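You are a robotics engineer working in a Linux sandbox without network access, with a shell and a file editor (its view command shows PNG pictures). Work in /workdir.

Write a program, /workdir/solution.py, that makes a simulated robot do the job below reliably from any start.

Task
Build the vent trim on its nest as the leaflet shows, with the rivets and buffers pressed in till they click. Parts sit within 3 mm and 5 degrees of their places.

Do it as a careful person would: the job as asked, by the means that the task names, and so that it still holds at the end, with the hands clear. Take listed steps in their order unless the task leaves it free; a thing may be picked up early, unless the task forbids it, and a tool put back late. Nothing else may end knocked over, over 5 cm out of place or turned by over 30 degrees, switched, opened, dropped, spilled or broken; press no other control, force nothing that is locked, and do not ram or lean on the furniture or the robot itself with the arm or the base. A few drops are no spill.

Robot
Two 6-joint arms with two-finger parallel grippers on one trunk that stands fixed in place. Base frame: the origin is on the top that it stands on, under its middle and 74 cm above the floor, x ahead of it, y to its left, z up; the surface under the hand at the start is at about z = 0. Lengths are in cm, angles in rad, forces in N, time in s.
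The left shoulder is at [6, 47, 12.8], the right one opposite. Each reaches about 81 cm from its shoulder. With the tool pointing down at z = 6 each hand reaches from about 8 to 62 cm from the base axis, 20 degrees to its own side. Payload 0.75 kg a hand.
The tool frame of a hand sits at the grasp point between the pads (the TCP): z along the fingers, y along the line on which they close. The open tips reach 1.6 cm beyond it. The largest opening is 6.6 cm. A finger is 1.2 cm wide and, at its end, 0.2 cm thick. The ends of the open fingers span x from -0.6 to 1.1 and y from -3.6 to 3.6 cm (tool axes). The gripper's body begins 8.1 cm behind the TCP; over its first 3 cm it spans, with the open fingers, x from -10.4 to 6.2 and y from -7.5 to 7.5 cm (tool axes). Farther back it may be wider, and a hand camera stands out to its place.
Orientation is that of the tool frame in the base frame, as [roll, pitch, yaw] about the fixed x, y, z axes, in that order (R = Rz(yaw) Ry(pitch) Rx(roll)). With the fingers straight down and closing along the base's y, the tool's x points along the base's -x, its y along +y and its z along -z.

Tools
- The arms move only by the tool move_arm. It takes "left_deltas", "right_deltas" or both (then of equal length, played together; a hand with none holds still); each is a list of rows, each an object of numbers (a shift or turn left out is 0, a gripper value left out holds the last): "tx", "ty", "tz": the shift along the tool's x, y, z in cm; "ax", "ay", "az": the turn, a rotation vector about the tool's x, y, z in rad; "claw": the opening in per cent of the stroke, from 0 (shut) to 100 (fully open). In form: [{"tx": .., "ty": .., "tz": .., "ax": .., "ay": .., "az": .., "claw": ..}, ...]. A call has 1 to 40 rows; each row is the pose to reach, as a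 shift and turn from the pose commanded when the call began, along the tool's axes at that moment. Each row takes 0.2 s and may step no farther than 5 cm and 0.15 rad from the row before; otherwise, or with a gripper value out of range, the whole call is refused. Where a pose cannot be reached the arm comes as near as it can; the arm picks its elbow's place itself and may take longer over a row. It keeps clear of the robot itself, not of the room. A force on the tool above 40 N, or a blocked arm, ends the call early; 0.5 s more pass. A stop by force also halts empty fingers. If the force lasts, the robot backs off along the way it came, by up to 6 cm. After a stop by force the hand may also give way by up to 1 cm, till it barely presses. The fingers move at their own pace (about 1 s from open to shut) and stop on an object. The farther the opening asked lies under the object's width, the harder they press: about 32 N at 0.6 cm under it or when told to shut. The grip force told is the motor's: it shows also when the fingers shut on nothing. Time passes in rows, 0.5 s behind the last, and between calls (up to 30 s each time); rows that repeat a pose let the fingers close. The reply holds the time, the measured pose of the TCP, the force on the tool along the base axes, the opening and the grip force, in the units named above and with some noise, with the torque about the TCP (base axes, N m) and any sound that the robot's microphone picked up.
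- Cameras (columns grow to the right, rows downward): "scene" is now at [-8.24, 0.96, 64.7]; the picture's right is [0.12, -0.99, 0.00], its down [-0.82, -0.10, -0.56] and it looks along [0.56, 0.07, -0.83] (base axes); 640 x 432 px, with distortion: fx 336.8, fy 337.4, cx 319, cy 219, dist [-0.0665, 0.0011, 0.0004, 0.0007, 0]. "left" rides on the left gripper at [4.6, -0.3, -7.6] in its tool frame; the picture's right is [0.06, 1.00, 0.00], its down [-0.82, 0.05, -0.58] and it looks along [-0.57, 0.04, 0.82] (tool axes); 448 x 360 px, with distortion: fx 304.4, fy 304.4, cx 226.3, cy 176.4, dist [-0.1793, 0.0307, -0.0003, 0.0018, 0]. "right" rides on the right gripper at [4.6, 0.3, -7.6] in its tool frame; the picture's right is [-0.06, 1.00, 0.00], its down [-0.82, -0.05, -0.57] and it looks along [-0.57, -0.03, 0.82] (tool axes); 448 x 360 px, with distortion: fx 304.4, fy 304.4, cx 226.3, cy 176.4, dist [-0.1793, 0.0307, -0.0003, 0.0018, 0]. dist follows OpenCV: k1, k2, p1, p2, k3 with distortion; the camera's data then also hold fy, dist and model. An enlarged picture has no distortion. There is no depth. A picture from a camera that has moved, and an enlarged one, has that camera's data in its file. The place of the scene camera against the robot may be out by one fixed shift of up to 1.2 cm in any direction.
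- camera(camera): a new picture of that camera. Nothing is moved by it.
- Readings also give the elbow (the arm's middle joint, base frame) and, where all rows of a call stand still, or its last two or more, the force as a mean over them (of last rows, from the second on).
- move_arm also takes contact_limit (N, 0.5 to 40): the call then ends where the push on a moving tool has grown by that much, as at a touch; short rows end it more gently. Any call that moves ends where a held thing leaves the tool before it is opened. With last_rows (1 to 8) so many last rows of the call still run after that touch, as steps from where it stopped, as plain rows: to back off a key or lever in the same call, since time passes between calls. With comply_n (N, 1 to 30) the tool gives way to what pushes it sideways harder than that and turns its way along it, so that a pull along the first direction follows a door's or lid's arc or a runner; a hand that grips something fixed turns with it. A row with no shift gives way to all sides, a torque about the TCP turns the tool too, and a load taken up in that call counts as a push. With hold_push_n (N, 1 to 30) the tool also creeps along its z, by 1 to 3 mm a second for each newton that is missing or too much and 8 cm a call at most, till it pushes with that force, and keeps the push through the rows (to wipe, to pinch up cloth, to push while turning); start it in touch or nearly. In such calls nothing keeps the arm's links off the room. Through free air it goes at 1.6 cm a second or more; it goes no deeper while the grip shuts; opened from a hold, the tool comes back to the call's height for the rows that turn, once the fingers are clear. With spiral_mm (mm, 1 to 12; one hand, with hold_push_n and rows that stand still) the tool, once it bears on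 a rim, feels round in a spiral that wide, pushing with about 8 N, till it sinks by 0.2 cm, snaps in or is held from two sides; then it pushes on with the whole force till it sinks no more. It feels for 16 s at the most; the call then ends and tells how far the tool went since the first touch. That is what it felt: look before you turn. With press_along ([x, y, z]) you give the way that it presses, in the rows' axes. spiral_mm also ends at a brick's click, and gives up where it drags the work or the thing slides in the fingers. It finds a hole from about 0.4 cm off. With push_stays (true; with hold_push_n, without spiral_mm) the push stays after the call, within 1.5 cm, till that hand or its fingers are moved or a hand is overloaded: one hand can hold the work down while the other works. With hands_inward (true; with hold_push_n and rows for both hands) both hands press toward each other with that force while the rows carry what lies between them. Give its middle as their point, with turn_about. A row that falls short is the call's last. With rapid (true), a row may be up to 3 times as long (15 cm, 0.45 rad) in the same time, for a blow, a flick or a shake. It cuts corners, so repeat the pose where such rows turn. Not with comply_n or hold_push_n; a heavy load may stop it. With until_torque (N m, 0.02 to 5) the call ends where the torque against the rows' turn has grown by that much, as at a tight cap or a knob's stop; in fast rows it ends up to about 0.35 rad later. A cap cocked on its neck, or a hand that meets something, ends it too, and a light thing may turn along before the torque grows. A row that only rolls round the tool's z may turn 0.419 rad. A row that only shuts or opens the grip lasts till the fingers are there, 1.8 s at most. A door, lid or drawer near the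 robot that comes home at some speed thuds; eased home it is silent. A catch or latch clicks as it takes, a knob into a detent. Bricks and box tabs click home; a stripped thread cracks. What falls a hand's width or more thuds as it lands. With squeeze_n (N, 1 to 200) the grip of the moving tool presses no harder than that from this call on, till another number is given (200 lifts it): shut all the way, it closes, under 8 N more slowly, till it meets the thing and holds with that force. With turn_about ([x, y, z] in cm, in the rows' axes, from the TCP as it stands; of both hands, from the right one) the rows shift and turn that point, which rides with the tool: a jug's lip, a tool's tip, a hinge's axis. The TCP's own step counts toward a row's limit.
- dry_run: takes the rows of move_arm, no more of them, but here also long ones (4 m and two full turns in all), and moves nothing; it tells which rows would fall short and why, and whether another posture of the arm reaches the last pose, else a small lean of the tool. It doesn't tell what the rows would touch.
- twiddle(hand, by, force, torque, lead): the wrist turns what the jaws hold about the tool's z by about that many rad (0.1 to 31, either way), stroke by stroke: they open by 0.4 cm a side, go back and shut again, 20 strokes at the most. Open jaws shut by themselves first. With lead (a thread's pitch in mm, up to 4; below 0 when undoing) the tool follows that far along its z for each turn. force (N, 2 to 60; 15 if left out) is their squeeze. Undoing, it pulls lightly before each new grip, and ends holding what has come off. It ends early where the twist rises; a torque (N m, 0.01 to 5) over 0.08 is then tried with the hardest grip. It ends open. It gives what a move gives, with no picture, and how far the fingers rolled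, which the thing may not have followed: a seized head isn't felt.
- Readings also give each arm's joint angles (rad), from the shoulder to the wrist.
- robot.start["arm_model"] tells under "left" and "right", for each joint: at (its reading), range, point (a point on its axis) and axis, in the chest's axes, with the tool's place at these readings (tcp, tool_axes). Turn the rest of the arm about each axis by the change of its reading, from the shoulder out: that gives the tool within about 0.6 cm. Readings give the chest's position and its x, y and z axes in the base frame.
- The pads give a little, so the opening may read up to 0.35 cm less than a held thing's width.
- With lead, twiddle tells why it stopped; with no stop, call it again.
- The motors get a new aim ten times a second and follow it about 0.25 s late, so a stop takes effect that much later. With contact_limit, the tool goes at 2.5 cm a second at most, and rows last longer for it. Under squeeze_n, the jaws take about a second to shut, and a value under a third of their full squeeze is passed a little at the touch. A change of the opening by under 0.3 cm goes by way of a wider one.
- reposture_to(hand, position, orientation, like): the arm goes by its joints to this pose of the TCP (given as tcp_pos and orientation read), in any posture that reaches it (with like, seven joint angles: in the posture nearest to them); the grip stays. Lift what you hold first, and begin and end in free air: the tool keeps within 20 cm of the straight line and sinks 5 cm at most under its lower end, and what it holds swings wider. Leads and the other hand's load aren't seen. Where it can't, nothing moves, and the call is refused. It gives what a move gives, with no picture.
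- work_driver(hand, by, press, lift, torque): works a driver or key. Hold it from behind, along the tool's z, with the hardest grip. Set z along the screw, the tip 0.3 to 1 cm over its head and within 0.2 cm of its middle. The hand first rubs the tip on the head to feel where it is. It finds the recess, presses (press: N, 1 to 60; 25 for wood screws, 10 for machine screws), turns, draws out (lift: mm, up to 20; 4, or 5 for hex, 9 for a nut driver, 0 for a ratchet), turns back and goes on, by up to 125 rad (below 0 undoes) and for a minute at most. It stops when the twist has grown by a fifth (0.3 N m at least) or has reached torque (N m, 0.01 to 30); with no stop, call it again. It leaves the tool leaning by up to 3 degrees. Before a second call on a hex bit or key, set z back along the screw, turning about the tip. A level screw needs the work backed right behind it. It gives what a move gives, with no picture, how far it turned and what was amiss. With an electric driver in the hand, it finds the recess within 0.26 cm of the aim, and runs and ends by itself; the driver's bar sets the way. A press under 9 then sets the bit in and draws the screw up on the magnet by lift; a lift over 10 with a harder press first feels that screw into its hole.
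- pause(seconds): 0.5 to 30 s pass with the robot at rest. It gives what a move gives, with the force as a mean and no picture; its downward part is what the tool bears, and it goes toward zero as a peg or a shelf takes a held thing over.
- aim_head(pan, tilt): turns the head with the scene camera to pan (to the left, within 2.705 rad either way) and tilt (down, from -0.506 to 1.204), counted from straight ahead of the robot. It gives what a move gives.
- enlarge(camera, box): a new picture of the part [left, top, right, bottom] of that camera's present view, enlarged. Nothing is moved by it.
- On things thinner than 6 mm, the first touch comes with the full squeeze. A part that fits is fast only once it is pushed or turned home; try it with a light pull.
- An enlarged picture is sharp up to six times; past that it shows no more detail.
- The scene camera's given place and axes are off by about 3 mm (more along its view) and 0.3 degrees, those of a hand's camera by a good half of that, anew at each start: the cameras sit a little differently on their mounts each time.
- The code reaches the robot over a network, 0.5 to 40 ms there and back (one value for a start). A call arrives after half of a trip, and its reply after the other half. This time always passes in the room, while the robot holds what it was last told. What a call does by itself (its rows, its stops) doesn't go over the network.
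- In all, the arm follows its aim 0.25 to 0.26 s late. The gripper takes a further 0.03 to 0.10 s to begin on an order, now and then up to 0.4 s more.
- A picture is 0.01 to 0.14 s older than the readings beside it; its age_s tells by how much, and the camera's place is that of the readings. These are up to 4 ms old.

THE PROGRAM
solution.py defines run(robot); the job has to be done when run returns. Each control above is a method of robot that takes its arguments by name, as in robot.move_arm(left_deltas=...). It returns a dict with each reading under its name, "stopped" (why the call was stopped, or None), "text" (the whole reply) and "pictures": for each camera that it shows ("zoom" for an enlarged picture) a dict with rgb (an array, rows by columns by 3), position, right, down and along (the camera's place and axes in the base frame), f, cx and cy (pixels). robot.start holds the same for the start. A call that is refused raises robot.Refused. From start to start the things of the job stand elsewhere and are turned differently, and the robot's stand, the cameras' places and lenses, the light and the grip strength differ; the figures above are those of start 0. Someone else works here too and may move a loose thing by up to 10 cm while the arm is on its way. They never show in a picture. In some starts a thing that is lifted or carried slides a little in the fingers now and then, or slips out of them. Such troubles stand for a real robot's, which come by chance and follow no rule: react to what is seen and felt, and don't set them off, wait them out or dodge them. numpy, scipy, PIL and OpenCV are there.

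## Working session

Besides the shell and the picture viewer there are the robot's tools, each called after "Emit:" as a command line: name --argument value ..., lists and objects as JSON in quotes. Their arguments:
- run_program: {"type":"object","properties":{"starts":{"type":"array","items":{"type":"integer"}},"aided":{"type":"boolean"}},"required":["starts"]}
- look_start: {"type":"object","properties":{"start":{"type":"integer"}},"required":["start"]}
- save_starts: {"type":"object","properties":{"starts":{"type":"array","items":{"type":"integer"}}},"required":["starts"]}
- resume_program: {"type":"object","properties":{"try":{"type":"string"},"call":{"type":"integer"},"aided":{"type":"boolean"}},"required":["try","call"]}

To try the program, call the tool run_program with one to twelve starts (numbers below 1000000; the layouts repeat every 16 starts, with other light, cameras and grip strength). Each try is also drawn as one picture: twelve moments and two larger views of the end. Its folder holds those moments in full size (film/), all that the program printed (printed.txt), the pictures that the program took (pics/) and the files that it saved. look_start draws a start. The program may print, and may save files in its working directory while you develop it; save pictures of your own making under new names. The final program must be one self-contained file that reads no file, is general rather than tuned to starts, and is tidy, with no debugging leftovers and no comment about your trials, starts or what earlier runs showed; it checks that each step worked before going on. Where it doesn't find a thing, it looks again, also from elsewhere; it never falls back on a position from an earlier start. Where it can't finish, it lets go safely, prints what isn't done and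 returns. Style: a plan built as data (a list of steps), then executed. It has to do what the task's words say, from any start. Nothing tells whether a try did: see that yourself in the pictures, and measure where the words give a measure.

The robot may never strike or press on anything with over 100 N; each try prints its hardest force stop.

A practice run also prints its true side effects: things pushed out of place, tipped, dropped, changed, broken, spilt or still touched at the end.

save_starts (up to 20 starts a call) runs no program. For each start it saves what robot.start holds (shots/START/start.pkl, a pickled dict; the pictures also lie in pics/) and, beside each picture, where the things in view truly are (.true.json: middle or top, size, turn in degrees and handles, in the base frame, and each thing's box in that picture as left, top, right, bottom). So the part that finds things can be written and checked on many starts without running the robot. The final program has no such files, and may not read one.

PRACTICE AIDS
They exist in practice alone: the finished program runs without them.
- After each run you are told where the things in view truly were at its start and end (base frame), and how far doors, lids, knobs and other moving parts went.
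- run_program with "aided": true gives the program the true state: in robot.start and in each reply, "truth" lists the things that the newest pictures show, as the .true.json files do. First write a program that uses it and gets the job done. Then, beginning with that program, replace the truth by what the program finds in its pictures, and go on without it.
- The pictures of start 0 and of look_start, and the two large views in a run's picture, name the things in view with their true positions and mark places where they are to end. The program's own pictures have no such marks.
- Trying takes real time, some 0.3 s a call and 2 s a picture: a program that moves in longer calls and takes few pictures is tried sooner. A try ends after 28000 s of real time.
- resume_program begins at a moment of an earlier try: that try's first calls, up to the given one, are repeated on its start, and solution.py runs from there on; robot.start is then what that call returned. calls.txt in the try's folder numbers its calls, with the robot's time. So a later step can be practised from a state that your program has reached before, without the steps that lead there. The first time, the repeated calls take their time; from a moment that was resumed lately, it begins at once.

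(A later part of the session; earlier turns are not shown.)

Emit:
run_program --starts '[11008,12001,13010,14003,15012,16005,17014,18007]'

```text
start 11008: the program ran to its end; ended at 1108 s after 792 calls; force stops 0; side effects: none; picture: runs/048_start11008/film.png
truly, at the start (base frame, cm): trim carrier middle [26.3, 42.0, 0.9], turned 85.0 degrees; red rim middle [55.7, 39.4, 0.6], turned 116.0 degrees; closing bar middle [16.7, 15.0, 0.6], turned -178.0 degrees; short vane middle [34.8, -36.9, 0.8], turned 5.0 degrees; long vane middle [57.1, -32.1, 0.8], turned 144.0 degrees; long vane middle [15.4, -24.3, 0.8], turned 123.0 degrees; short vane middle [14.0, -6.3, 0.8], turned 114.0 degrees; push rivet middle [24.5, -18.6, 0.5], turned 179.0 degrees; push rivet middle [34.3, -19.0, 0.5], turned -125.0 degrees; push rivet middle [27.8, -31.3, 0.5], turned -48.0 degrees; push rivet middle [31.0, -23.5, 0.5], turned 47.0 degrees; push rivet middle [45.2, -16.2, 0.5], turned 43.0 degrees; push rivet middle [22.5, 1.3, 0.5], turned 91.0 degrees; rubber buffer middle [20.5, -37.5, 1.2], turned 62.0 degrees; rubber buffer middle [32.4, -28.9, 1.2], turned -20.0 degrees; rivet holder middle [42.0, -29.0, 0.8], turned -90.0 degrees
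truly, at the end (base frame, cm): trim carrier middle [37.2, 1.0, 2.1], turned -90.0 degrees; red rim middle [35.8, 0.9, 3.0], turned -90.0 degrees; closing bar middle [41.0, 1.0, 3.0], turned -90.0 degrees; short vane middle [36.3, -5.1, 2.5], turned 90.0 degrees; long vane middle [35.8, -1.1, 2.5], turned 90.0 degrees; long vane middle [35.8, 2.9, 2.5], turned -90.0 degrees; short vane middle [36.3, 7.0, 2.5], turned -90.0 degrees; push rivet middle [40.4, -9.3, 2.8], turned -176.0 degrees; push rivet middle [30.8, -3.0, 2.8], turned 117.0 degrees; push rivet middle [41.0, -3.0, 2.8], turned -131.0 degrees; push rivet middle [41.0, 5.0, 2.8], turned -153.0 degrees; push rivet middle [40.4, 11.3, 2.8], turned -170.0 degrees; push rivet middle [30.8, 5.0, 2.8], turned 73.0 degrees; rubber buffer middle [43.6, 7.0, 2.5], turned -173.0 degrees; rubber buffer middle [43.6, -5.0, 2.5], turned 39.0 degrees; rivet holder middle [42.0, -29.0, 0.8], turned -90.0 degrees
rivet in the rim: the rivet is not where it should be
rivet in the rim: the rivet sits badly in the fingers

start 12001: the program ran to its end; ended at 1059 s after 764 calls; force stops 0; side effects: none; picture: runs/048_start12001/film.png
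truly, at the start (base frame, cm): trim carrier middle [25.5, 36.6, 0.9], turned 112.0 degrees; red rim middle [50.7, 27.8, 0.6], turned -108.0 degrees; closing bar middle [16.9, 10.4, 0.6], turned 37.0 degrees; short vane middle [12.0, -2.8, 0.8], turned 172.0 degrees; long vane middle [52.1, -42.6, 0.8], turned -96.0 degrees; long vane middle [11.6, -23.6, 0.8], turned 102.0 degrees; short vane middle [7.4, -30.5, 0.8], turned 105.0 degrees; push rivet middle [25.9, -20.5, 0.5], turned -84.0 degrees; push rivet middle [22.9, -12.1, 0.5], turned -162.0 degrees; push rivet middle [32.4, -25.0, 0.5], turned -166.0 degrees; push rivet middle [42.6, -21.7, 0.5], turned 175.0 degrees; push rivet middle [51.2, 8.1, 0.5], turned -154.0 degrees; push rivet middle [30.9, -33.4, 0.5], turned 134.0 degrees; rubber buffer middle [31.4, -38.3, 1.2], turned -82.0 degrees; rubber buffer middle [37.4, -40.5, 1.2], turned -30.0 degrees; rivet holder middle [46.3, -25.3, 0.8], turned -106.0 degrees
truly, at the end (base frame, cm): trim carrier middle [37.2, 1.0, 2.1], turned -90.0 degrees; red rim middle [35.9, 1.0, 3.0], turned -90.0 degrees; closing bar middle [41.0, 1.1, 3.0], turned -90.0 degrees; short vane middle [36.4, 7.0, 2.5], turned -90.0 degrees; long vane middle [35.9, -1.0, 2.5], turned -90.0 degrees; long vane middle [35.9, 3.0, 2.5], turned -90.0 degrees; short vane middle [36.4, -4.9, 2.5], turned -90.0 degrees; push rivet middle [41.0, 5.0, 2.8], turned 92.0 degrees; push rivet middle [30.8, 5.0, 2.8], turned 95.0 degrees; push rivet middle [40.4, -9.3, 2.8], turned -176.0 degrees; push rivet middle [41.0, -3.0, 2.8], turned 160.0 degrees; push rivet middle [40.4, 11.3, 2.8], turned -2.0 degrees; push rivet middle [30.8, -3.0, 2.8], turned 116.0 degrees; rubber buffer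 middle [43.6, 7.0, 2.5], turned 26.0 degrees; rubber buffer middle [43.6, -5.0, 2.5], turned 44.0 degrees; rivet holder middle [46.6, -25.0, 0.8], turned -107.0 degrees
rivet in the closing bar: the fingers have not got the rivet

start 13010: the program ran to its end; ended at 1145 s after 842 calls; force stops 0; side effects: none; picture: runs/048_start13010/film.png
truly, at the start (base frame, cm): trim carrier middle [16.4, 26.0, 0.9], turned 28.0 degrees; red rim middle [41.4, 49.6, 0.6], turned -99.0 degrees; closing bar middle [11.1, 0.2, 0.6], turned -92.0 degrees; short vane middle [21.4, -14.1, 0.8], turned -108.0 degrees; long vane middle [25.9, -31.7, 0.8], turned 89.0 degrees; long vane middle [50.3, -35.5, 0.8], turned 30.0 degrees; short vane middle [22.4, -40.5, 0.8], turned 121.0 degrees; push rivet middle [23.5, -24.3, 0.5], turned 169.0 degrees; push rivet middle [45.6, -17.9, 0.5], turned -168.0 degrees; push rivet middle [13.0, -25.8, 0.5], turned -34.0 degrees; push rivet middle [47.0, -27.5, 0.5], turned -108.0 degrees; push rivet middle [46.9, -2.3, 0.5], turned 6.0 degrees; push rivet middle [36.5, -37.2, 0.5], turned -71.0 degrees; rubber buffer middle [42.9, -5.2, 1.2], turned -137.0 degrees; rubber buffer middle [38.8, -13.6, 0.7], turned 179.0 degrees; rivet holder middle [37.0, -24.0, 0.8], turned -90.0 degrees
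truly, at the end (base frame, cm): trim carrier middle [32.2, 6.0, 2.1], turned -90.0 degrees; red rim middle [30.9, 6.0, 3.0], turned -90.0 degrees; closing bar middle [36.0, 6.0, 3.0], turned -90.0 degrees; short vane middle [31.4, 12.1, 2.5], turned -90.0 degrees; long vane middle [30.8, 8.0, 2.5], turned -90.0 degrees; long vane middle [30.9, 4.1, 2.5], turned 90.0 degrees; short vane middle [31.4, 0.1, 2.5], turned -90.0 degrees; push rivet middle [35.4, -4.3, 2.8], turned -177.0 degrees; push rivet middle [25.8, 10.0, 2.8], turned 135.0 degrees; push rivet middle [36.0, 10.0, 2.8], turned -2.0 degrees; push rivet middle [25.8, 2.0, 2.8], turned -175.0 degrees; push rivet middle [35.4, 16.3, 2.8], turned 169.0 degrees; push rivet middle [36.0, 2.0, 2.8], turned -175.0 degrees; rubber buffer middle [38.6, 0.0, 2.5], turned -118.0 degrees; rubber buffer middle [38.6, 12.0, 2.5], turned 8.0 degrees; rivet holder middle [37.0, -24.0, 0.8], turned -90.0 degrees
short vane in an outer pocket: the short vane is not where it should be

start 14003: the program ran to its end; ended at 1035 s after 752 calls; force stops 0; side effects: none; picture: runs/048_start14003/film.png
truly, at the start (base frame, cm): trim carrier middle [26.7, 42.3, 0.9], turned -75.0 degrees; red rim middle [52.5, 33.8, 0.6], turned -115.0 degrees; closing bar middle [21.1, 7.8, 0.6], turned -94.0 degrees; short vane middle [29.3, -23.8, 0.8], turned -156.0 degrees; long vane middle [27.8, -37.4, 0.8], turned 44.0 degrees; long vane middle [51.1, 1.5, 0.8], turned -12.0 degrees; short vane middle [39.1, -48.1, 0.8], turned -117.0 degrees; push rivet middle [9.7, -23.2, 0.5], turned 156.0 degrees; push rivet middle [56.9, -31.8, 0.5], turned -112.0 degrees; push rivet middle [27.2, -16.5,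 0.5], turned -113.0 degrees; push rivet middle [9.9, -18.0, 0.5], turned 136.0 degrees; push rivet middle [38.1, -21.6, 0.5], turned -37.0 degrees; push rivet middle [20.3, -10.8, 0.5], turned 30.0 degrees; rubber buffer middle [11.7, -11.9, 1.2], turned -167.0 degrees; rubber buffer middle [17.7, -17.5, 1.2], turned -158.0 degrees; rivet holder middle [41.7, -28.2, 0.8], turned -103.0 degrees
truly, at the end (base frame, cm): trim carrier middle [37.2, 1.0, 2.1], turned -90.0 degrees; red rim middle [35.9, 1.0, 3.0], turned -90.0 degrees; closing bar middle [41.0, 1.0, 3.0], turned 90.0 degrees; short vane middle [36.4, 7.0, 2.5], turned -90.0 degrees; long vane middle [35.9, 3.0, 2.5], turned -90.0 degrees; long vane middle [35.9, -1.0, 2.5], turned -90.0 degrees; short vane middle [36.4, -5.0, 2.5], turned 90.0 degrees; push rivet middle [30.8, -3.0, 2.8], turned 99.0 degrees; push rivet middle [41.0, 5.0, 2.8], turned -176.0 degrees; push rivet middle [30.8, 5.0, 2.8], turned 99.0 degrees; push rivet middle [40.4, -9.3, 2.8], turned -155.0 degrees; push rivet middle [41.0, -3.0, 2.8], turned -154.0 degrees; push rivet middle [40.4, 11.3, 2.8], turned -173.0 degrees; rubber buffer middle [43.6, -5.0, 2.5], turned -38.0 degrees; rubber buffer middle [43.6, 7.0, 2.5], turned -81.0 degrees; rivet holder middle [41.8, -28.2, 0.8], turned -103.0 degrees

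start 15012: the program ran to its end; ended at 1104 s after 802 calls; force stops 0; side effects: none; picture: runs/048_start15012/film.png
truly, at the start (base frame, cm): trim carrier middle [17.0, 28.2, 0.9], turned 161.0 degrees; red rim middle [43.5, 44.7, 0.6], turned 108.0 degrees; closing bar middle [18.0, -9.1, 0.6], turned -76.0 degrees; short vane middle [26.6, -32.5, 0.8], turned -96.0 degrees; long vane middle [13.2, -29.5, 0.8], turned 77.0 degrees; long vane middle [32.7, -49.0, 0.8], turned 68.0 degrees; short vane middle [61.0, -30.7, 0.8], turned -164.0 degrees; push rivet middle [29.7, -21.0, 0.5], turned -81.0 degrees; push rivet middle [18.0, -36.4, 0.5], turned -65.0 degrees; push rivet middle [17.1, -21.2, 0.5], turned 11.0 degrees; push rivet middle [34.6, -26.1, 0.5], turned 168.0 degrees; push rivet middle [48.6, -10.1, 0.5], turned -2.0 degrees; push rivet middle [49.6, 8.2, 0.5], turned 70.0 degrees; rubber buffer middle [49.9, -15.2, 1.2], turned -33.0 degrees; rubber buffer middle [53.7, -20.2, 1.2], turned -13.0 degrees; rivet holder middle [42.0, -29.0, 0.8], turned -90.0 degrees
truly, at the end (base frame, cm): trim carrier middle [37.2, 1.0, 2.1], turned -90.0 degrees; red rim middle [35.8, 0.9, 3.0], turned -90.0 degrees; closing bar middle [41.0, 0.9, 3.0], turned 90.0 degrees; short vane middle [36.4, 6.9, 2.5], turned 90.0 degrees; long vane middle [35.8, -1.0, 2.5], turned -90.0 degrees; long vane middle [35.9, 3.0, 2.5], turned -90.0 degrees; short vane middle [36.4, -5.0, 2.5], turned 90.0 degrees; push rivet middle [30.8, 5.0, 2.8], turned 94.0 degrees; push rivet middle [41.0, -3.0, 2.8], turned -154.0 degrees; push rivet middle [40.4, 11.3, 2.8], turned -170.0 degrees; push rivet middle [40.4, -9.3, 2.8], turned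 -154.0 degrees; push rivet middle [30.8, -3.0, 2.8], turned 80.0 degrees; push rivet middle [41.0, 5.0, 2.8], turned -4.0 degrees; rubber buffer middle [43.6, -5.0, 2.5], turned -8.0 degrees; rubber buffer middle [43.6, 7.0, 2.5], turned -57.0 degrees; rivet holder middle [42.0, -29.0, 0.8], turned -90.0 degrees
rim on the carrier: stopped in row 1 (left hand): the held thing left the tool; the commanded pose is now the measured one

start 16005: the program ran to its end; ended at 1111 s after 816 calls; force stops 0; side effects: none; picture: runs/048_start16005/film.png
truly, at the start (base frame, cm): trim carrier middle [25.7, 35.9, 0.9], turned -85.0 degrees; red rim middle [48.5, 38.2, 0.6], turned -173.0 degrees; closing bar middle [12.8, -3.7, 0.6], turned -63.0 degrees; short vane middle [13.4, 8.9, 0.8], turned -112.0 degrees; long vane middle [60.1, -25.5, 0.8], turned -140.0 degrees; long vane middle [27.7, -21.8, 0.8], turned -83.0 degrees; short vane middle [31.1, -43.9, 0.8], turned -112.0 degrees; push rivet middle [32.8, -29.5, 0.5], turned -73.0 degrees; push rivet middle [23.6, -11.3, 0.5], turned -136.0 degrees; push rivet middle [15.8, -21.7, 0.5], turned 103.0 degrees; push rivet middle [18.9, -15.8, 0.5], turned -42.0 degrees; push rivet middle [48.9, -39.0, 0.5], turned 28.0 degrees; push rivet middle [48.6, -9.1, 0.5], turned -33.0 degrees; rubber buffer middle [50.7, 1.0, 0.8], turned -132.0 degrees; rubber buffer middle [29.2, -33.4, 1.2], turned 46.0 degrees; rivet holder middle [42.0, -29.0, 0.8], turned -90.0 degrees
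truly, at the end (base frame, cm): trim carrier middle [37.2, 1.0, 2.1], turned -90.0 degrees; red rim middle [35.9, 1.0, 3.0], turned -90.0 degrees; closing bar middle [41.0, 1.0, 3.0], turned -90.0 degrees; short vane middle [36.4, 7.0, 2.5], turned 90.0 degrees; long vane middle [35.9, -1.0, 2.5], turned 90.0 degrees; long vane middle [35.9, 3.0, 2.5], turned 90.0 degrees; short vane middle [36.4, -5.0, 2.5], turned 90.0 degrees; push rivet middle [41.0, -3.0, 2.8], turned -176.0 degrees; push rivet middle [30.8, -3.0, 2.8], turned 94.0 degrees; push rivet middle [40.4, -9.3, 2.8], turned -176.0 degrees; push rivet middle [40.4, 11.3, 2.8], turned -148.0 degrees; push rivet middle [30.8, 5.0, 2.8], turned 120.0 degrees; push rivet middle [41.0, 5.0, 2.8], turned -162.0 degrees; rubber buffer middle [43.6, 7.0, 2.5], turned -49.0 degrees; rubber buffer middle [43.6, -5.0, 2.5], turned 106.0 degrees; rivet holder middle [42.0, -29.0, 0.8], turned -90.0 degrees
long vane in a middle pocket: the long vane is not where it should be

start 17014: the program ran to its end; ended at 1020 s after 752 calls; force stops 0; side effects: none; picture: runs/048_start17014/film.png
truly, at the start (base frame, cm): trim carrier middle [25.0, 41.3, 0.9], turned -99.0 degrees; red rim middle [51.4, 41.8, 0.6], turned 12.0 degrees; closing bar middle [20.3, 15.0, 0.6], turned -87.0 degrees; short vane middle [5.9, -10.3, 0.8], turned -105.0 degrees; long vane middle [25.7, -39.8, 0.8], turned 116.0 degrees; long vane middle [8.6, -28.8, 0.8], turned 41.0 degrees; short vane middle [60.4, -32.9, 0.8], turned -9.0 degrees; push rivet middle [48.4, -2.4, 0.5], turned -138.0 degrees; push rivet middle [27.1, -17.4, 0.5], turned 84.0 degrees; push rivet middle [53.8, -33.3, 0.5],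 turned -85.0 degrees; push rivet middle [21.2, -27.0, 0.5], turned -128.0 degrees; push rivet middle [49.9, -40.9, 0.5], turned 128.0 degrees; push rivet middle [49.4, -18.7, 0.5], turned -148.0 degrees; rubber buffer middle [22.3, -3.6, 1.2], turned 141.0 degrees; rubber buffer middle [22.2, -20.1, 1.2], turned 110.0 degrees; rivet holder middle [42.0, -29.0, 0.8], turned -90.0 degrees
truly, at the end (base frame, cm): trim carrier middle [37.2, 1.0, 2.1], turned -90.0 degrees; red rim middle [35.9, 1.0, 3.0], turned -90.0 degrees; closing bar middle [41.0, 1.1, 3.0], turned 90.0 degrees; short vane middle [36.3, 7.1, 2.5], turned -90.0 degrees; long vane middle [35.9, -1.0, 2.5], turned -90.0 degrees; long vane middle [35.8, 3.0, 2.5], turned 90.0 degrees; short vane middle [36.4, -5.0, 2.5], turned -90.0 degrees; push rivet middle [41.0, -3.0, 2.8], turned -153.0 degrees; push rivet middle [40.4, -9.3, 2.8], turned -141.0 degrees; push rivet middle [41.0, 5.0, 2.8], turned 105.0 degrees; push rivet middle [30.8, 5.0, 2.8], turned 94.0 degrees; push rivet middle [30.8, -3.0, 2.8], turned -154.0 degrees; push rivet middle [40.4, 11.3, 2.8], turned 168.0 degrees; rubber buffer middle [43.6, 7.0, 2.5], turned -98.0 degrees; rubber buffer middle [43.6, -5.0, 2.5], turned -33.0 degrees; rivet holder middle [42.0, -29.0, 0.8], turned -90.0 degrees

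start 18007: the program ran to its end; ended at 1179 s after 847 calls; force stops 0; side effects: none; picture: runs/048_start18007/film.png
truly, at the start (base frame, cm): trim carrier middle [11.9, 24.7, 0.9], turned 76.0 degrees; red rim middle [50.9, 51.3, 0.6], turned -97.0 degrees; closing bar middle [49.9, 9.7, 0.6], turned 74.0 degrees; short vane middle [9.5, -6.1, 0.8], turned 173.0 degrees; long vane middle [28.2, -32.1, 0.8], turned 118.0 degrees; long vane middle [28.4, -20.0, 0.8], turned -39.0 degrees; short vane middle [12.1, 4.3, 0.8], turned -84.0 degrees; push rivet middle [36.6, -36.0, 0.5], turned -13.0 degrees; push rivet middle [11.5, -27.0, 0.5], turned 76.0 degrees; push rivet middle [67.2, -21.8, 0.5], turned -109.0 degrees; push rivet middle [46.0, -38.3, 0.5], turned -87.0 degrees; push rivet middle [52.6, -12.8, 0.5], turned -168.0 degrees; push rivet middle [14.0, -12.8, 0.5], turned -156.0 degrees; rubber buffer middle [53.5, -1.7, 1.2], turned -176.0 degrees; rubber buffer middle [53.8, -33.0, 1.2], turned -49.0 degrees; rivet holder middle [42.0, -19.0, 0.8], turned -90.0 degrees
truly, at the end (base frame, cm): trim carrier middle [37.2, 11.0, 2.1], turned -90.0 degrees; red rim middle [35.9, 10.9, 3.0], turned -90.0 degrees; closing bar middle [41.0, 10.9, 3.0], turned 90.0 degrees; short vane middle [36.5, 4.9, 2.5], turned -90.0 degrees; long vane middle [35.9, 8.9, 2.5], turned -90.0 degrees; long vane middle [36.0, 12.9, 2.5], turned -90.0 degrees; short vane middle [36.5, 16.9, 2.5], turned -90.0 degrees; push rivet middle [30.8, 7.0, 2.8], turned -177.0 degrees; push rivet middle [30.8, 15.0, 2.8], turned 136.0 degrees; push rivet middle [41.0, 15.0, 2.8], turned 162.0 degrees; push rivet middle [40.4, 21.3, 2.8], turned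 -10.0 degrees; push rivet middle [41.0, 7.0, 2.8], turned -157.0 degrees; push rivet middle [40.4, 0.7, 2.8], turned -176.0 degrees; rubber buffer middle [43.6, 17.0, 2.5], turned -100.0 degrees; rubber buffer middle [43.6, 5.0, 2.5], turned 18.0 degrees; rivet holder middle [42.0, -19.0, 0.8], turned -90.0 degrees
```

Emit:
run_program --starts '[11016,12009,13018,14011,15020,16013,17022,18015]'

```text
start 11016: the program ran to its end; ended at 1055 s after 782 calls; force stops 0; side effects: none; picture: runs/049_start11016/film.png
truly, at the start (base frame, cm): trim carrier middle [15.9, 30.0, 0.9], turned -166.0 degrees; red rim middle [41.6, 19.4, 0.6], turned -100.0 degrees; closing bar middle [23.7, -14.0, 0.6], turned -101.0 degrees; short vane middle [46.0, -25.3, 0.8], turned 80.0 degrees; long vane middle [23.3, -53.0, 0.8], turned 75.0 degrees; long vane middle [8.7, -21.9, 0.8], turned -87.0 degrees; short vane middle [15.0, -5.1, 0.8], turned -143.0 degrees; push rivet middle [53.6, -41.4, 0.5], turned -19.0 degrees; push rivet middle [35.4, -28.7, 0.5], turned 21.0 degrees; push rivet middle [25.0, -32.3, 0.5], turned -116.0 degrees; push rivet middle [33.1, -47.5, 0.5], turned -39.0 degrees; push rivet middle [49.6, -17.0, 0.5], turned 127.0 degrees; push rivet middle [23.2, -39.3, 0.5], turned -5.0 degrees; rubber buffer middle [44.1, -57.7, 1.2], turned -84.0 degrees; rubber buffer middle [39.3, -53.7, 0.7], turned 173.0 degrees; rivet holder middle [43.6, -39.6, 0.8], turned -92.0 degrees
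truly, at the end (base frame, cm): trim carrier middle [37.2, -9.0, 2.1], turned -90.0 degrees; red rim middle [35.9, -9.1, 3.0], turned -90.0 degrees; closing bar middle [40.9, -9.0, 3.0], turned 90.0 degrees; short vane middle [36.4, -15.0, 2.5], turned -90.0 degrees; long vane middle [35.9, -11.0, 2.5], turned -90.0 degrees; long vane middle [35.8, -7.0, 2.5], turned 90.0 degrees; short vane middle [36.4, -3.1, 2.5], turned -90.0 degrees; push rivet middle [40.4, -19.3, 2.8], turned -157.0 degrees; push rivet middle [30.8, -13.0, 2.8], turned -153.0 degrees; push rivet middle [40.4, 1.3, 2.8], turned -174.0 degrees; push rivet middle [30.8, -5.0, 2.8], turned 111.0 degrees; push rivet middle [41.0, -13.0, 2.8], turned -168.0 degrees; push rivet middle [41.0, -5.0, 2.8], turned -158.0 degrees; rubber buffer middle [43.6, -15.0, 2.5], turned 3.0 degrees; rubber buffer middle [43.6, -3.0, 2.5], turned 175.0 degrees; rivet holder middle [43.6, -39.6, 0.8], turned -92.0 degrees

start 12009: the program ran to its end; ended at 1054 s after 778 calls; force stops 0; side effects: none; picture: runs/049_start12009/film.png
truly, at the start (base frame, cm): trim carrier middle [22.5, 30.0, 0.9], turned -95.0 degrees; red rim middle [45.1, 34.0, 0.6], turned 86.0 degrees; closing bar middle [9.3, -12.4, 0.6], turned 166.0 degrees; short vane middle [55.2, -34.4, 0.8], turned 47.0 degrees; long vane middle [40.1, -50.9, 0.8], turned 96.0 degrees; long vane middle [13.4, -28.6, 0.8], turned -100.0 degrees; short vane middle [26.7, -29.5, 0.8], turned -56.0 degrees; push rivet middle [32.0, -39.8, 0.5], turned -143.0 degrees; push rivet middle [24.1, -36.2, 0.5], turned 31.0 degrees; push rivet middle [35.3, -33.7, 0.5], turned 114.0 degrees; push rivet middle [30.1, -22.7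, 0.5], turned 155.0 degrees; push rivet middle [25.1, -5.6, 0.5], turned 48.0 degrees; push rivet middle [47.4, -15.2, 0.5], turned 66.0 degrees; rubber buffer middle [18.2, -38.5, 1.2], turned 132.0 degrees; rubber buffer middle [22.9, -15.1, 1.2], turned 101.0 degrees; rivet holder middle [42.0, -34.0, 0.8], turned -90.0 degrees
truly, at the end (base frame, cm): trim carrier middle [37.2, -4.0, 2.1], turned -90.0 degrees; red rim middle [35.8, -4.1, 3.0], turned -90.0 degrees; closing bar middle [40.9, -4.1, 3.0], turned -90.0 degrees; short vane middle [36.4, -10.0, 2.5], turned 90.0 degrees; long vane middle [35.8, -2.0, 2.5], turned -90.0 degrees; long vane middle [35.8, -6.0, 2.5], turned 90.0 degrees; short vane middle [36.4, 2.0, 2.5], turned 90.0 degrees; push rivet middle [30.8, -8.0, 2.8], turned 79.0 degrees; push rivet middle [30.8, 0.0, 2.8], turned 117.0 degrees; push rivet middle [41.0, -8.0, 2.8], turned -168.0 degrees; push rivet middle [40.4, -14.3, 2.8], turned 175.0 degrees; push rivet middle [41.0, 0.0, 2.8], turned -167.0 degrees; push rivet middle [40.4, 6.3, 2.8], turned 102.0 degrees; rubber buffer middle [43.6, 2.0, 2.5], turned -129.0 degrees; rubber buffer middle [43.6, -10.0, 2.5], turned 132.0 degrees; rivet holder middle [42.0, -34.0, 0.8], turned -90.0 degrees
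carrier on the nest's pins: the carrier is not where it should be

start 13018: the program ran to its end; ended at 1026 s after 768 calls; force stops 0; side effects: none; picture: runs/049_start13018/film.png
truly, at the start (base frame, cm): trim carrier middle [18.7, 31.1, 0.9], turned -5.0 degrees; red rim middle [45.1, 36.1, 0.6], turned -81.0 degrees; closing bar middle [13.8, 6.3, 0.6], turned -45.0 degrees; short vane middle [33.6, -37.2, 0.8], turned 175.0 degrees; long vane middle [50.5, -45.4, 0.8], turned 124.0 degrees; long vane middle [30.9, -24.3, 0.8], turned -115.0 degrees; short vane middle [26.1, -44.6, 0.8], turned 63.0 degrees; push rivet middle [60.0, -23.8, 0.5], turned -107.0 degrees; push rivet middle [28.8, -33.1, 0.5], turned -127.0 degrees; push rivet middle [43.8, -16.0, 0.5], turned 115.0 degrees; push rivet middle [50.3, -6.3, 0.5], turned -144.0 degrees; push rivet middle [18.8, -15.0, 0.5], turned -37.0 degrees; push rivet middle [29.7, -18.4, 0.5], turned 114.0 degrees; rubber buffer middle [51.6, 0.7, 0.7], turned -93.0 degrees; rubber buffer middle [60.6, -27.5, 1.2], turned 142.0 degrees; rivet holder middle [42.0, -29.0, 0.8], turned -90.0 degrees
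truly, at the end (base frame, cm): trim carrier middle [37.2, 1.0, 2.1], turned -90.0 degrees; red rim middle [35.9, 1.0, 3.0], turned -90.0 degrees; closing bar middle [41.0, 1.0, 3.0], turned 90.0 degrees; short vane middle [36.4, 7.0, 2.5], turned -90.0 degrees; long vane middle [35.9, -1.0, 2.5], turned -90.0 degrees; long vane middle [35.9, 3.0, 2.5], turned 90.0 degrees; short vane middle [36.4, -5.0, 2.5], turned -90.0 degrees; push rivet middle [30.8, 5.0, 2.8], turned -176.0 degrees; push rivet middle [30.8, -3.0, 2.8], turned 95.0 degrees; push rivet middle [40.4, 11.3, 2.8], turned -154.0 degrees; push rivet middle [41.0, -3.0, 2.8], turned -154.0 degrees; push rivet middle [41.0, 5.0, 2.8], turned -175.0 degrees; push rivet middle [40.4, -9.3, 2.8], turned -153.0 degrees; rubber buffer middle [43.6, 7.0, 2.5], turned -94.0 degrees; rubber buffer middle [43.6, -5.0, 2.5], turned 75.0 degrees; rivet holder middle [42.0, -29.0, 0.8], turned -90.0 degrees

start 14011: the program ran to its end; ended at 1059 s after 762 calls; force stops 0; side effects: none; picture: runs/049_start14011/film.png
truly, at the start (base frame, cm): trim carrier middle [25.1, 37.0, 0.9], turned 115.0 degrees; red rim middle [47.4, 39.5, 0.6], turned 96.0 degrees; closing bar middle [19.0, 10.1, 0.6], turned -111.0 degrees; short vane middle [33.5, -23.1, 0.8], turned 180.0 degrees; long vane middle [27.1, -39.7, 0.8], turned 141.0 degrees; long vane middle [26.2, -23.0, 0.8], turned -47.0 degrees; short vane middle [17.5, -7.3, 0.8], turned -24.0 degrees; push rivet middle [13.7, -17.1, 0.5], turned -50.0 degrees; push rivet middle [8.7, -30.2, 0.5], turned 97.0 degrees; push rivet middle [49.2, -16.6, 0.5], turned 49.0 degrees; push rivet middle [44.0, -19.0, 0.5], turned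 -84.0 degrees; push rivet middle [23.4, -9.1, 0.5], turned -2.0 degrees; push rivet middle [50.2, -22.1, 0.5], turned 10.0 degrees; rubber buffer middle [32.6, -30.6, 1.2], turned -7.0 degrees; rubber buffer middle [39.7, -41.3, 1.2], turned -77.0 degrees; rivet holder middle [42.0, -29.0, 0.8], turned -90.0 degrees
truly, at the end (base frame, cm): trim carrier middle [37.2, 1.0, 2.1], turned -90.0 degrees; red rim middle [35.9, 1.0, 3.0], turned -90.0 degrees; closing bar middle [41.0, 0.9, 3.0], turned 90.0 degrees; short vane middle [36.4, -5.0, 2.5], turned -91.0 degrees; long vane middle [35.9, -1.0, 2.5], turned -90.0 degrees; long vane middle [35.9, 3.0, 2.5], turned 90.0 degrees; short vane middle [36.4, 7.0, 2.5], turned 90.0 degrees; push rivet middle [30.8, 5.0, 2.8], turned 118.0 degrees; push rivet middle [30.8, -3.0, 2.8], turned 104.0 degrees; push rivet middle [41.0, 4.9, 2.8], turned -152.0 degrees; push rivet middle [41.0, -3.1, 2.8], turned -134.0 degrees; push rivet middle [40.4, 11.2, 2.8], turned 154.0 degrees; push rivet middle [40.4, -9.4, 2.8], turned 71.0 degrees; rubber buffer middle [43.6, 6.9, 2.5], turned 82.0 degrees; rubber buffer middle [43.6, -5.1, 2.5], turned -177.0 degrees; rivet holder middle [42.0, -29.0, 0.8], turned -90.0 degrees

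start 15020: the program ran to its end; ended at 1066 s after 788 calls; force stops 0; side effects: none; picture: runs/049_start15020/film.png
truly, at the start (base frame, cm): trim carrier middle [24.7, 38.8, 0.9], turned 70.0 degrees; red rim middle [46.0, 38.4, 0.6], turned -86.0 degrees; closing bar middle [15.0, -16.8, 0.6], turned -102.0 degrees; short vane middle [7.0, -31.5, 0.8], turned -7.0 degrees; long vane middle [36.8, -45.2, 0.8], turned 34.0 degrees; long vane middle [22.9, -17.8, 0.8], turned 5.0 degrees; short vane middle [28.4, -18.7, 0.8], turned 23.0 degrees; push rivet middle [23.2, -4.9, 0.5], turned 58.0 degrees; push rivet middle [60.0, -26.2, 0.5], turned 111.0 degrees; push rivet middle [60.0, -31.4, 0.5], turned -145.0 degrees; push rivet middle [49.7, 13.3, 0.5], turned -114.0 degrees; push rivet middle [48.5, -17.2, 0.5], turned -100.0 degrees; rubber buffer middle [67.2, -33.1, 1.2], turned 137.0 degrees; rubber buffer middle [34.1, -32.9, 1.2], turned 158.0 degrees; rivet holder middle [42.0, -29.0, 0.8], turned -90.0 degrees; leaflet middle [62.6, 0.7, 13.3], turned -92.0 degrees
truly, at the end (base frame, cm): trim carrier middle [37.2, 1.0, 2.1], turned -90.0 degrees; red rim middle [35.9, 0.9, 3.0], turned -90.0 degrees; closing bar middle [41.0, 1.0, 3.0], turned 90.0 degrees; short vane middle [36.3, -5.1, 2.5], turned 90.0 degrees; long vane middle [35.9, -1.0, 2.5], turned -90.0 degrees; long vane middle [35.8, 2.9, 2.5], turned 90.0 degrees; short vane middle [36.3, 7.0, 2.5], turned 90.0 degrees; push rivet middle [40.4, -9.3, 2.8], turned -154.0 degrees; push rivet middle [41.0, -3.0, 2.8], turned -158.0 degrees; push rivet middle [30.8, 5.0, 2.8], turned -13.0 degrees; push rivet middle [41.0, 5.0, 2.8], turned 179.0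 degrees; push rivet middle [40.4, 11.3, 2.8], turned -26.0 degrees; push rivet middle [30.8, -3.0, 2.8], turned 121.0 degrees; rubber buffer middle [43.6, 7.0, 2.5], turned 169.0 degrees; rubber buffer middle [43.6, -5.0, 2.5], turned -142.0 degrees; rivet holder middle [42.0, -29.0, 0.8], turned -90.0 degrees
rim on the carrier: stopped in row 9 (left hand): the held thing left the tool; the commanded pose is now the measured one

start 16013: the program ran to its end; ended at 932 s after 711 calls; force stops 0; side effects: none; picture: runs/049_start16013/film.png
truly, at the start (base frame, cm): trim carrier middle [12.8, 20.5, 0.9], turned 21.0 degrees; red rim middle [58.5, 21.5, 0.6], turned -15.0 degrees; closing bar middle [16.0, -3.7, 0.6], turned -172.0 degrees; short vane middle [15.5, -14.6, 0.8], turned 95.0 degrees; long vane middle [32.1, -39.8, 0.8], turned -34.0 degrees; long vane middle [31.3, -51.9, 0.8], turned 77.0 degrees; short vane middle [51.4, -53.3, 0.8], turned 19.0 degrees; push rivet middle [23.2, -20.8, 0.5], turned 21.0 degrees; push rivet middle [13.7, -22.7, 0.5], turned 100.0 degrees; push rivet middle [20.4, -32.8, 0.5], turned -152.0 degrees; push rivet middle [33.9, -58.2, 0.5], turned -135.0 degrees; push rivet middle [46.8, -5.6, 0.5], turned 20.0 degrees; push rivet middle [24.5, -29.2, 0.5], turned 94.0 degrees; rubber buffer middle [29.8, -30.4, 1.2], turned -8.0 degrees; rubber buffer middle [25.5, -43.6, 1.2], turned 65.0 degrees; rivet holder middle [42.0, -39.0, 0.8], turned -90.0 degrees
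truly, at the end (base frame, cm): trim carrier middle [37.2, -9.0, 2.1], turned -90.0 degrees; red rim middle [35.9, -9.0, 3.0], turned -90.0 degrees; closing bar middle [41.0, -9.0, 3.0], turned -90.0 degrees; short vane middle [36.4, -15.0, 2.5], turned 90.0 degrees; long vane middle [35.9, -7.0, 2.5], turned 90.0 degrees; long vane middle [35.9, -11.0, 2.5], turned -90.0 degrees; short vane middle [36.4, -3.1, 2.5], turned 90.0 degrees; push rivet middle [40.4, 1.3, 2.8], turned 101.0 degrees; push rivet middle [30.8, -13.0, 2.8], turned -176.0 degrees; push rivet middle [30.8, -5.0, 2.8], turned 78.0 degrees; push rivet middle [41.0, -5.0, 2.8], turned -161.0 degrees; push rivet middle [41.0, -13.0, 2.8], turned 163.0 degrees; push rivet middle [40.4, -19.3, 2.8], turned -154.0 degrees; rubber buffer middle [43.6, -15.0, 2.5], turned -144.0 degrees; rubber buffer middle [43.6, -3.0, 2.5], turned -41.0 degrees; rivet holder middle [42.0, -39.0, 0.8], turned -90.0 degrees

start 17022: the program ran to its end; ended at 1049 s after 773 calls; force stops 0; side effects: none; picture: runs/049_start17022/film.png
truly, at the start (base frame, cm): trim carrier middle [5.0, 24.8, 0.9], turned 160.0 degrees; red rim middle [57.9, 29.7, 0.6], turned -85.0 degrees; closing bar middle [13.9, -1.6, 0.6], turned -89.0 degrees; short vane middle [48.5, -12.2, 0.8], turned 0.0 degrees; long vane middle [47.1, -37.0, 0.8], turned -167.0 degrees; long vane middle [4.2, -16.4, 0.8], turned -110.0 degrees; short vane middle [23.8, -46.9, 0.8], turned 35.0 degrees; push rivet middle [14.8, -21.0, 0.5], turned 157.0 degrees; push rivet middle [40.6, -52.7, 0.5], turned -96.0 degrees; push rivet middle [15.3, -38.6, 0.5], turned 78.0 degrees; push rivet middle [21.3, -33.2, 0.5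], turned -168.0 degrees; push rivet middle [32.7, -21.7, 1.4], turned 34.0 degrees; push rivet middle [44.4, -4.9, 0.5], turned 144.0 degrees; rubber buffer middle [59.4, -42.6, 1.2], turned 112.0 degrees; rubber buffer middle [34.6, -47.5, 1.2], turned 97.0 degrees; rivet holder middle [37.0, -34.0, 0.8], turned -90.0 degrees
truly, at the end (base frame, cm): trim carrier middle [32.2, -4.0, 2.1], turned -90.0 degrees; red rim middle [30.9, -4.0, 3.0], turned -90.0 degrees; closing bar middle [35.9, -4.0, 3.0], turned -90.0 degrees; short vane middle [31.4, 2.0, 2.5], turned -90.0 degrees; long vane middle [30.8, -2.0, 2.5], turned -90.0 degrees; long vane middle [30.9, -6.0, 2.5], turned -90.0 degrees; short vane middle [31.4, -10.0, 2.5], turned -90.0 degrees; push rivet middle [35.4, -14.3, 2.8], turned -154.0 degrees; push rivet middle [36.0, 0.0, 2.8], turned -176.0 degrees; push rivet middle [25.8, 0.0, 2.8], turned 155.0 degrees; push rivet middle [25.8, -8.0, 2.8], turned 79.0 degrees; push rivet middle [36.0, -8.0, 2.8], turned 48.0 degrees; push rivet middle [35.4, 6.3, 2.8], turned 69.0 degrees; rubber buffer middle [38.6, 2.0, 2.5], turned 65.0 degrees; rubber buffer middle [38.6, -10.0, 2.5], turned 6.0 degrees; rivet holder middle [37.0, -34.0, 0.8], turned -90.0 degrees

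start 18015: the program ran to its end; ended at 965 s after 784 calls; force stops 0; side effects: none; picture: runs/049_start18015/film.png
truly, at the start (base frame, cm): trim carrier middle [17.0, 19.6, 0.9], turned 76.0 degrees; red rim middle [41.2, 23.5, 0.6], turned -99.0 degrees; closing bar middle [15.5, -9.8, 0.6], turned -23.0 degrees; short vane middle [51.1, -13.8, 0.8], turned -175.0 degrees; long vane middle [60.4, -42.4, 0.8], turned 82.0 degrees; long vane middle [46.9, -59.4, 0.8], turned -70.0 degrees; short vane middle [26.2, -28.1, 0.8], turned 63.0 degrees; push rivet middle [27.1, -2.1, 1.1], turned -54.0 degrees; push rivet middle [36.9, -52.9, 0.5], turned 39.0 degrees; push rivet middle [31.1, -42.3, 0.5], turned 133.0 degrees; push rivet middle [9.5, -23.3, 0.5], turned 65.0 degrees; push rivet middle [33.8, -28.6, 0.5], turned 76.0 degrees; push rivet middle [19.3, -56.7, 0.5], turned 126.0 degrees; rubber buffer middle [11.9, -31.1, 1.2], turned -83.0 degrees; rubber buffer middle [52.0, -48.6, 1.2], turned -166.0 degrees; rivet holder middle [42.0, -39.0, 0.8], turned -90.0 degrees
truly, at the end (base frame, cm): trim carrier middle [37.2, -9.0, 2.1], turned -90.0 degrees; red rim middle [35.9, -9.0, 3.0], turned -90.0 degrees; closing bar middle [41.0, -8.9, 3.0], turned 90.0 degrees; short vane middle [36.4, -15.0, 2.5], turned 90.0 degrees; long vane middle [35.9, -11.0, 2.5], turned 90.0 degrees; long vane middle [35.9, -7.0, 2.5], turned 90.0 degrees; short vane middle [36.4, -2.9, 2.5], turned -90.0 degrees; push rivet middle [41.0, -13.0, 2.8], turned 73.0 degrees; push rivet middle [30.8, -5.0, 2.8], turned 79.0 degrees; push rivet middle [30.8, -13.0, 2.8], turned 71.0 degrees; push rivet middle [40.4, 1.3, 2.8], turned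 -153.0 degrees; push rivet middle [40.4, -19.3, 2.8], turned -153.0 degrees; push rivet middle [41.0, -5.0, 2.8], turned -155.0 degrees; rubber buffer middle [43.6, -3.0, 2.5], turned 135.0 degrees; rubber buffer middle [43.6, -15.0, 2.5], turned -103.0 degrees; rivet holder middle [42.0, -39.0, 0.8], turned -90.0 degrees
```

```bash
cd /workdir; md5sum solution.py runs/049_start18015/solution.py runs/048_start11008/solution.py; python3 - <<'E'
import glob, cv2, numpy as np
tiles=[];ends=[]
for d in sorted(glob.glob('runs/04[89]_*')):
    fs=sorted(glob.glob(d+'/film/*'))
    a,b=[cv2.imread(f,0).astype(np.float32) for f in (fs[1],fs[-1])]
    hp=lambda x:(x-cv2.GaussianBlur(x,(0,0),4))/(cv2.GaussianBlur(x,(0,0),4)+10)
    A,B=hp(a),hp(b)
    im=np.clip(np.dstack([A,A,B])*300+150,0,255).astype(np.uint8)[:150,200:520].copy()
    cv2.putText(im,d[-5:],(2,145),0,0.5,(0,0,0),1); tiles.append(im)
    e=(255*(cv2.imread(fs[-1])[70:290,180:500]/255)**.7).astype('u1'); cv2.putText(e,d[-5:],(2,215),0,0.5,(0,255,255),1); ends.append(e)
g=lambda t:np.vstack([np.hstack(t[i:i+4]) for i in range(0,16,4)])
cv2.imwrite('/tmp/a.png',g(tiles)); cv2.imwrite('/tmp/b.png',g(ends))
E
```

```text
70c40e0cd4a9699efe03a20192acea75  solution.py
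70c40e0cd4a9699efe03a20192acea75  runs/049_start18015/solution.py
70c40e0cd4a9699efe03a20192acea75  runs/048_start11008/solution.py
```

View /tmp/b.png

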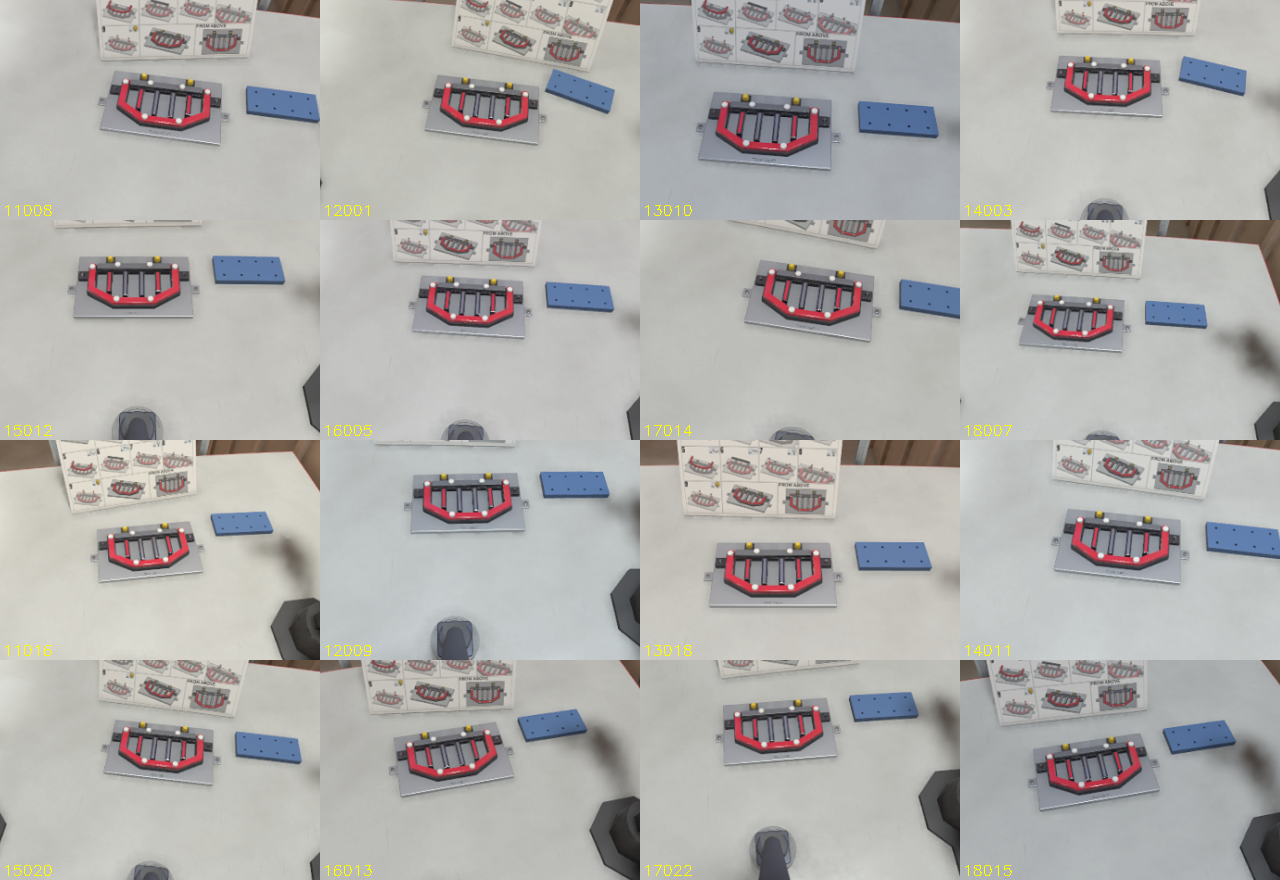

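View /tmp/a.png

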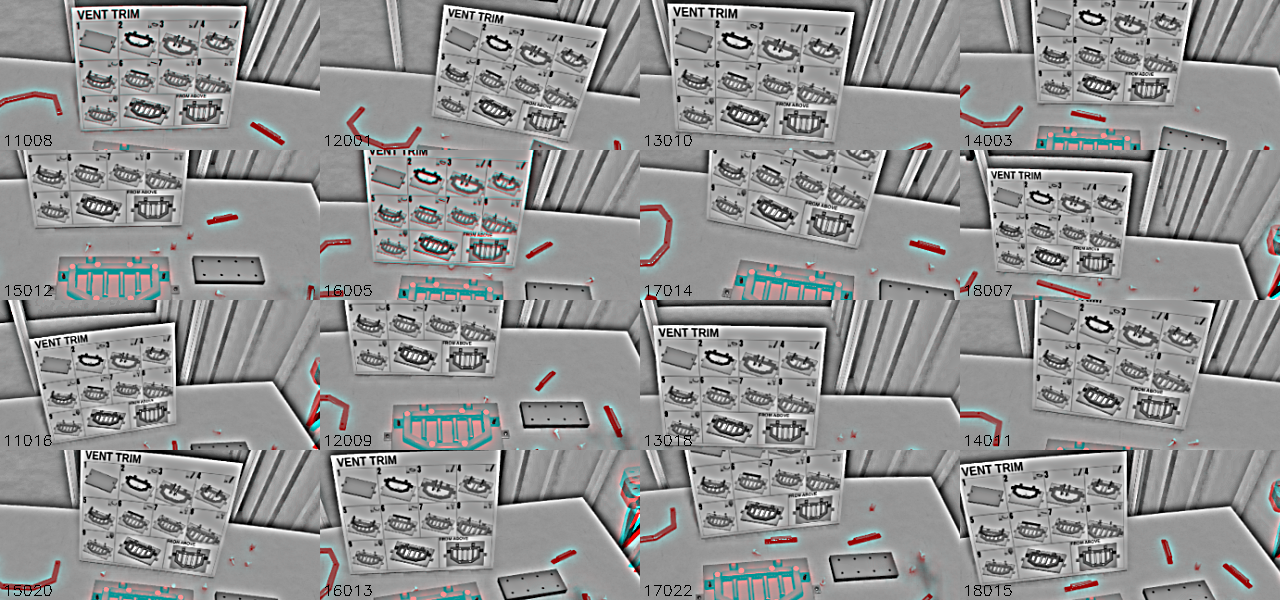

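```bash
cd /workdir; python3 - <<'E'
import glob, cv2, numpy as np
fs=sorted(glob.glob('runs/048_start16005/film/*'))
box=np.s_[20:105,330:400]
a=cv2.imread(fs[1],0).astype('f4')[box]; w=cv2.createHanningWindow(a.shape[::-1],cv2.CV_32F)
for f in fs[2:]:
    (dx,dy),r=cv2.phaseCorrelate(a.copy(),cv2.imread(f,0).astype('f4')[box],w)
    print(f.split('/')[-1],'%.1f %.1f px, about %.1f mm, match %.2f'%(dx,dy,np.hypot(dx,dy)*420/152,r))
E
```

```text
02_59s.png -0.0 -0.0 px, about 0.1 mm, match 1.03
03_117s.png -0.0 -0.0 px, about 0.1 mm, match 1.00
04_176s.png -0.0 -0.0 px, about 0.1 mm, match 0.99
05_251s.png -0.0 -0.0 px, about 0.0 mm, match 1.03
06_371s.png 0.1 -0.2 px, about 0.5 mm, match 0.68
07_517s.png 0.0 -0.1 px, about 0.2 mm, match 1.02
08_677s.png 0.0 -0.0 px, about 0.1 mm, match 0.83
09_837s.png 0.1 -0.1 px, about 0.2 mm, match 0.79
10_979s.png -0.3 0.3 px, about 1.1 mm, match 0.39
11_1111s.png 0.0 -1.6 px, about 4.4 mm, match 1.00
```

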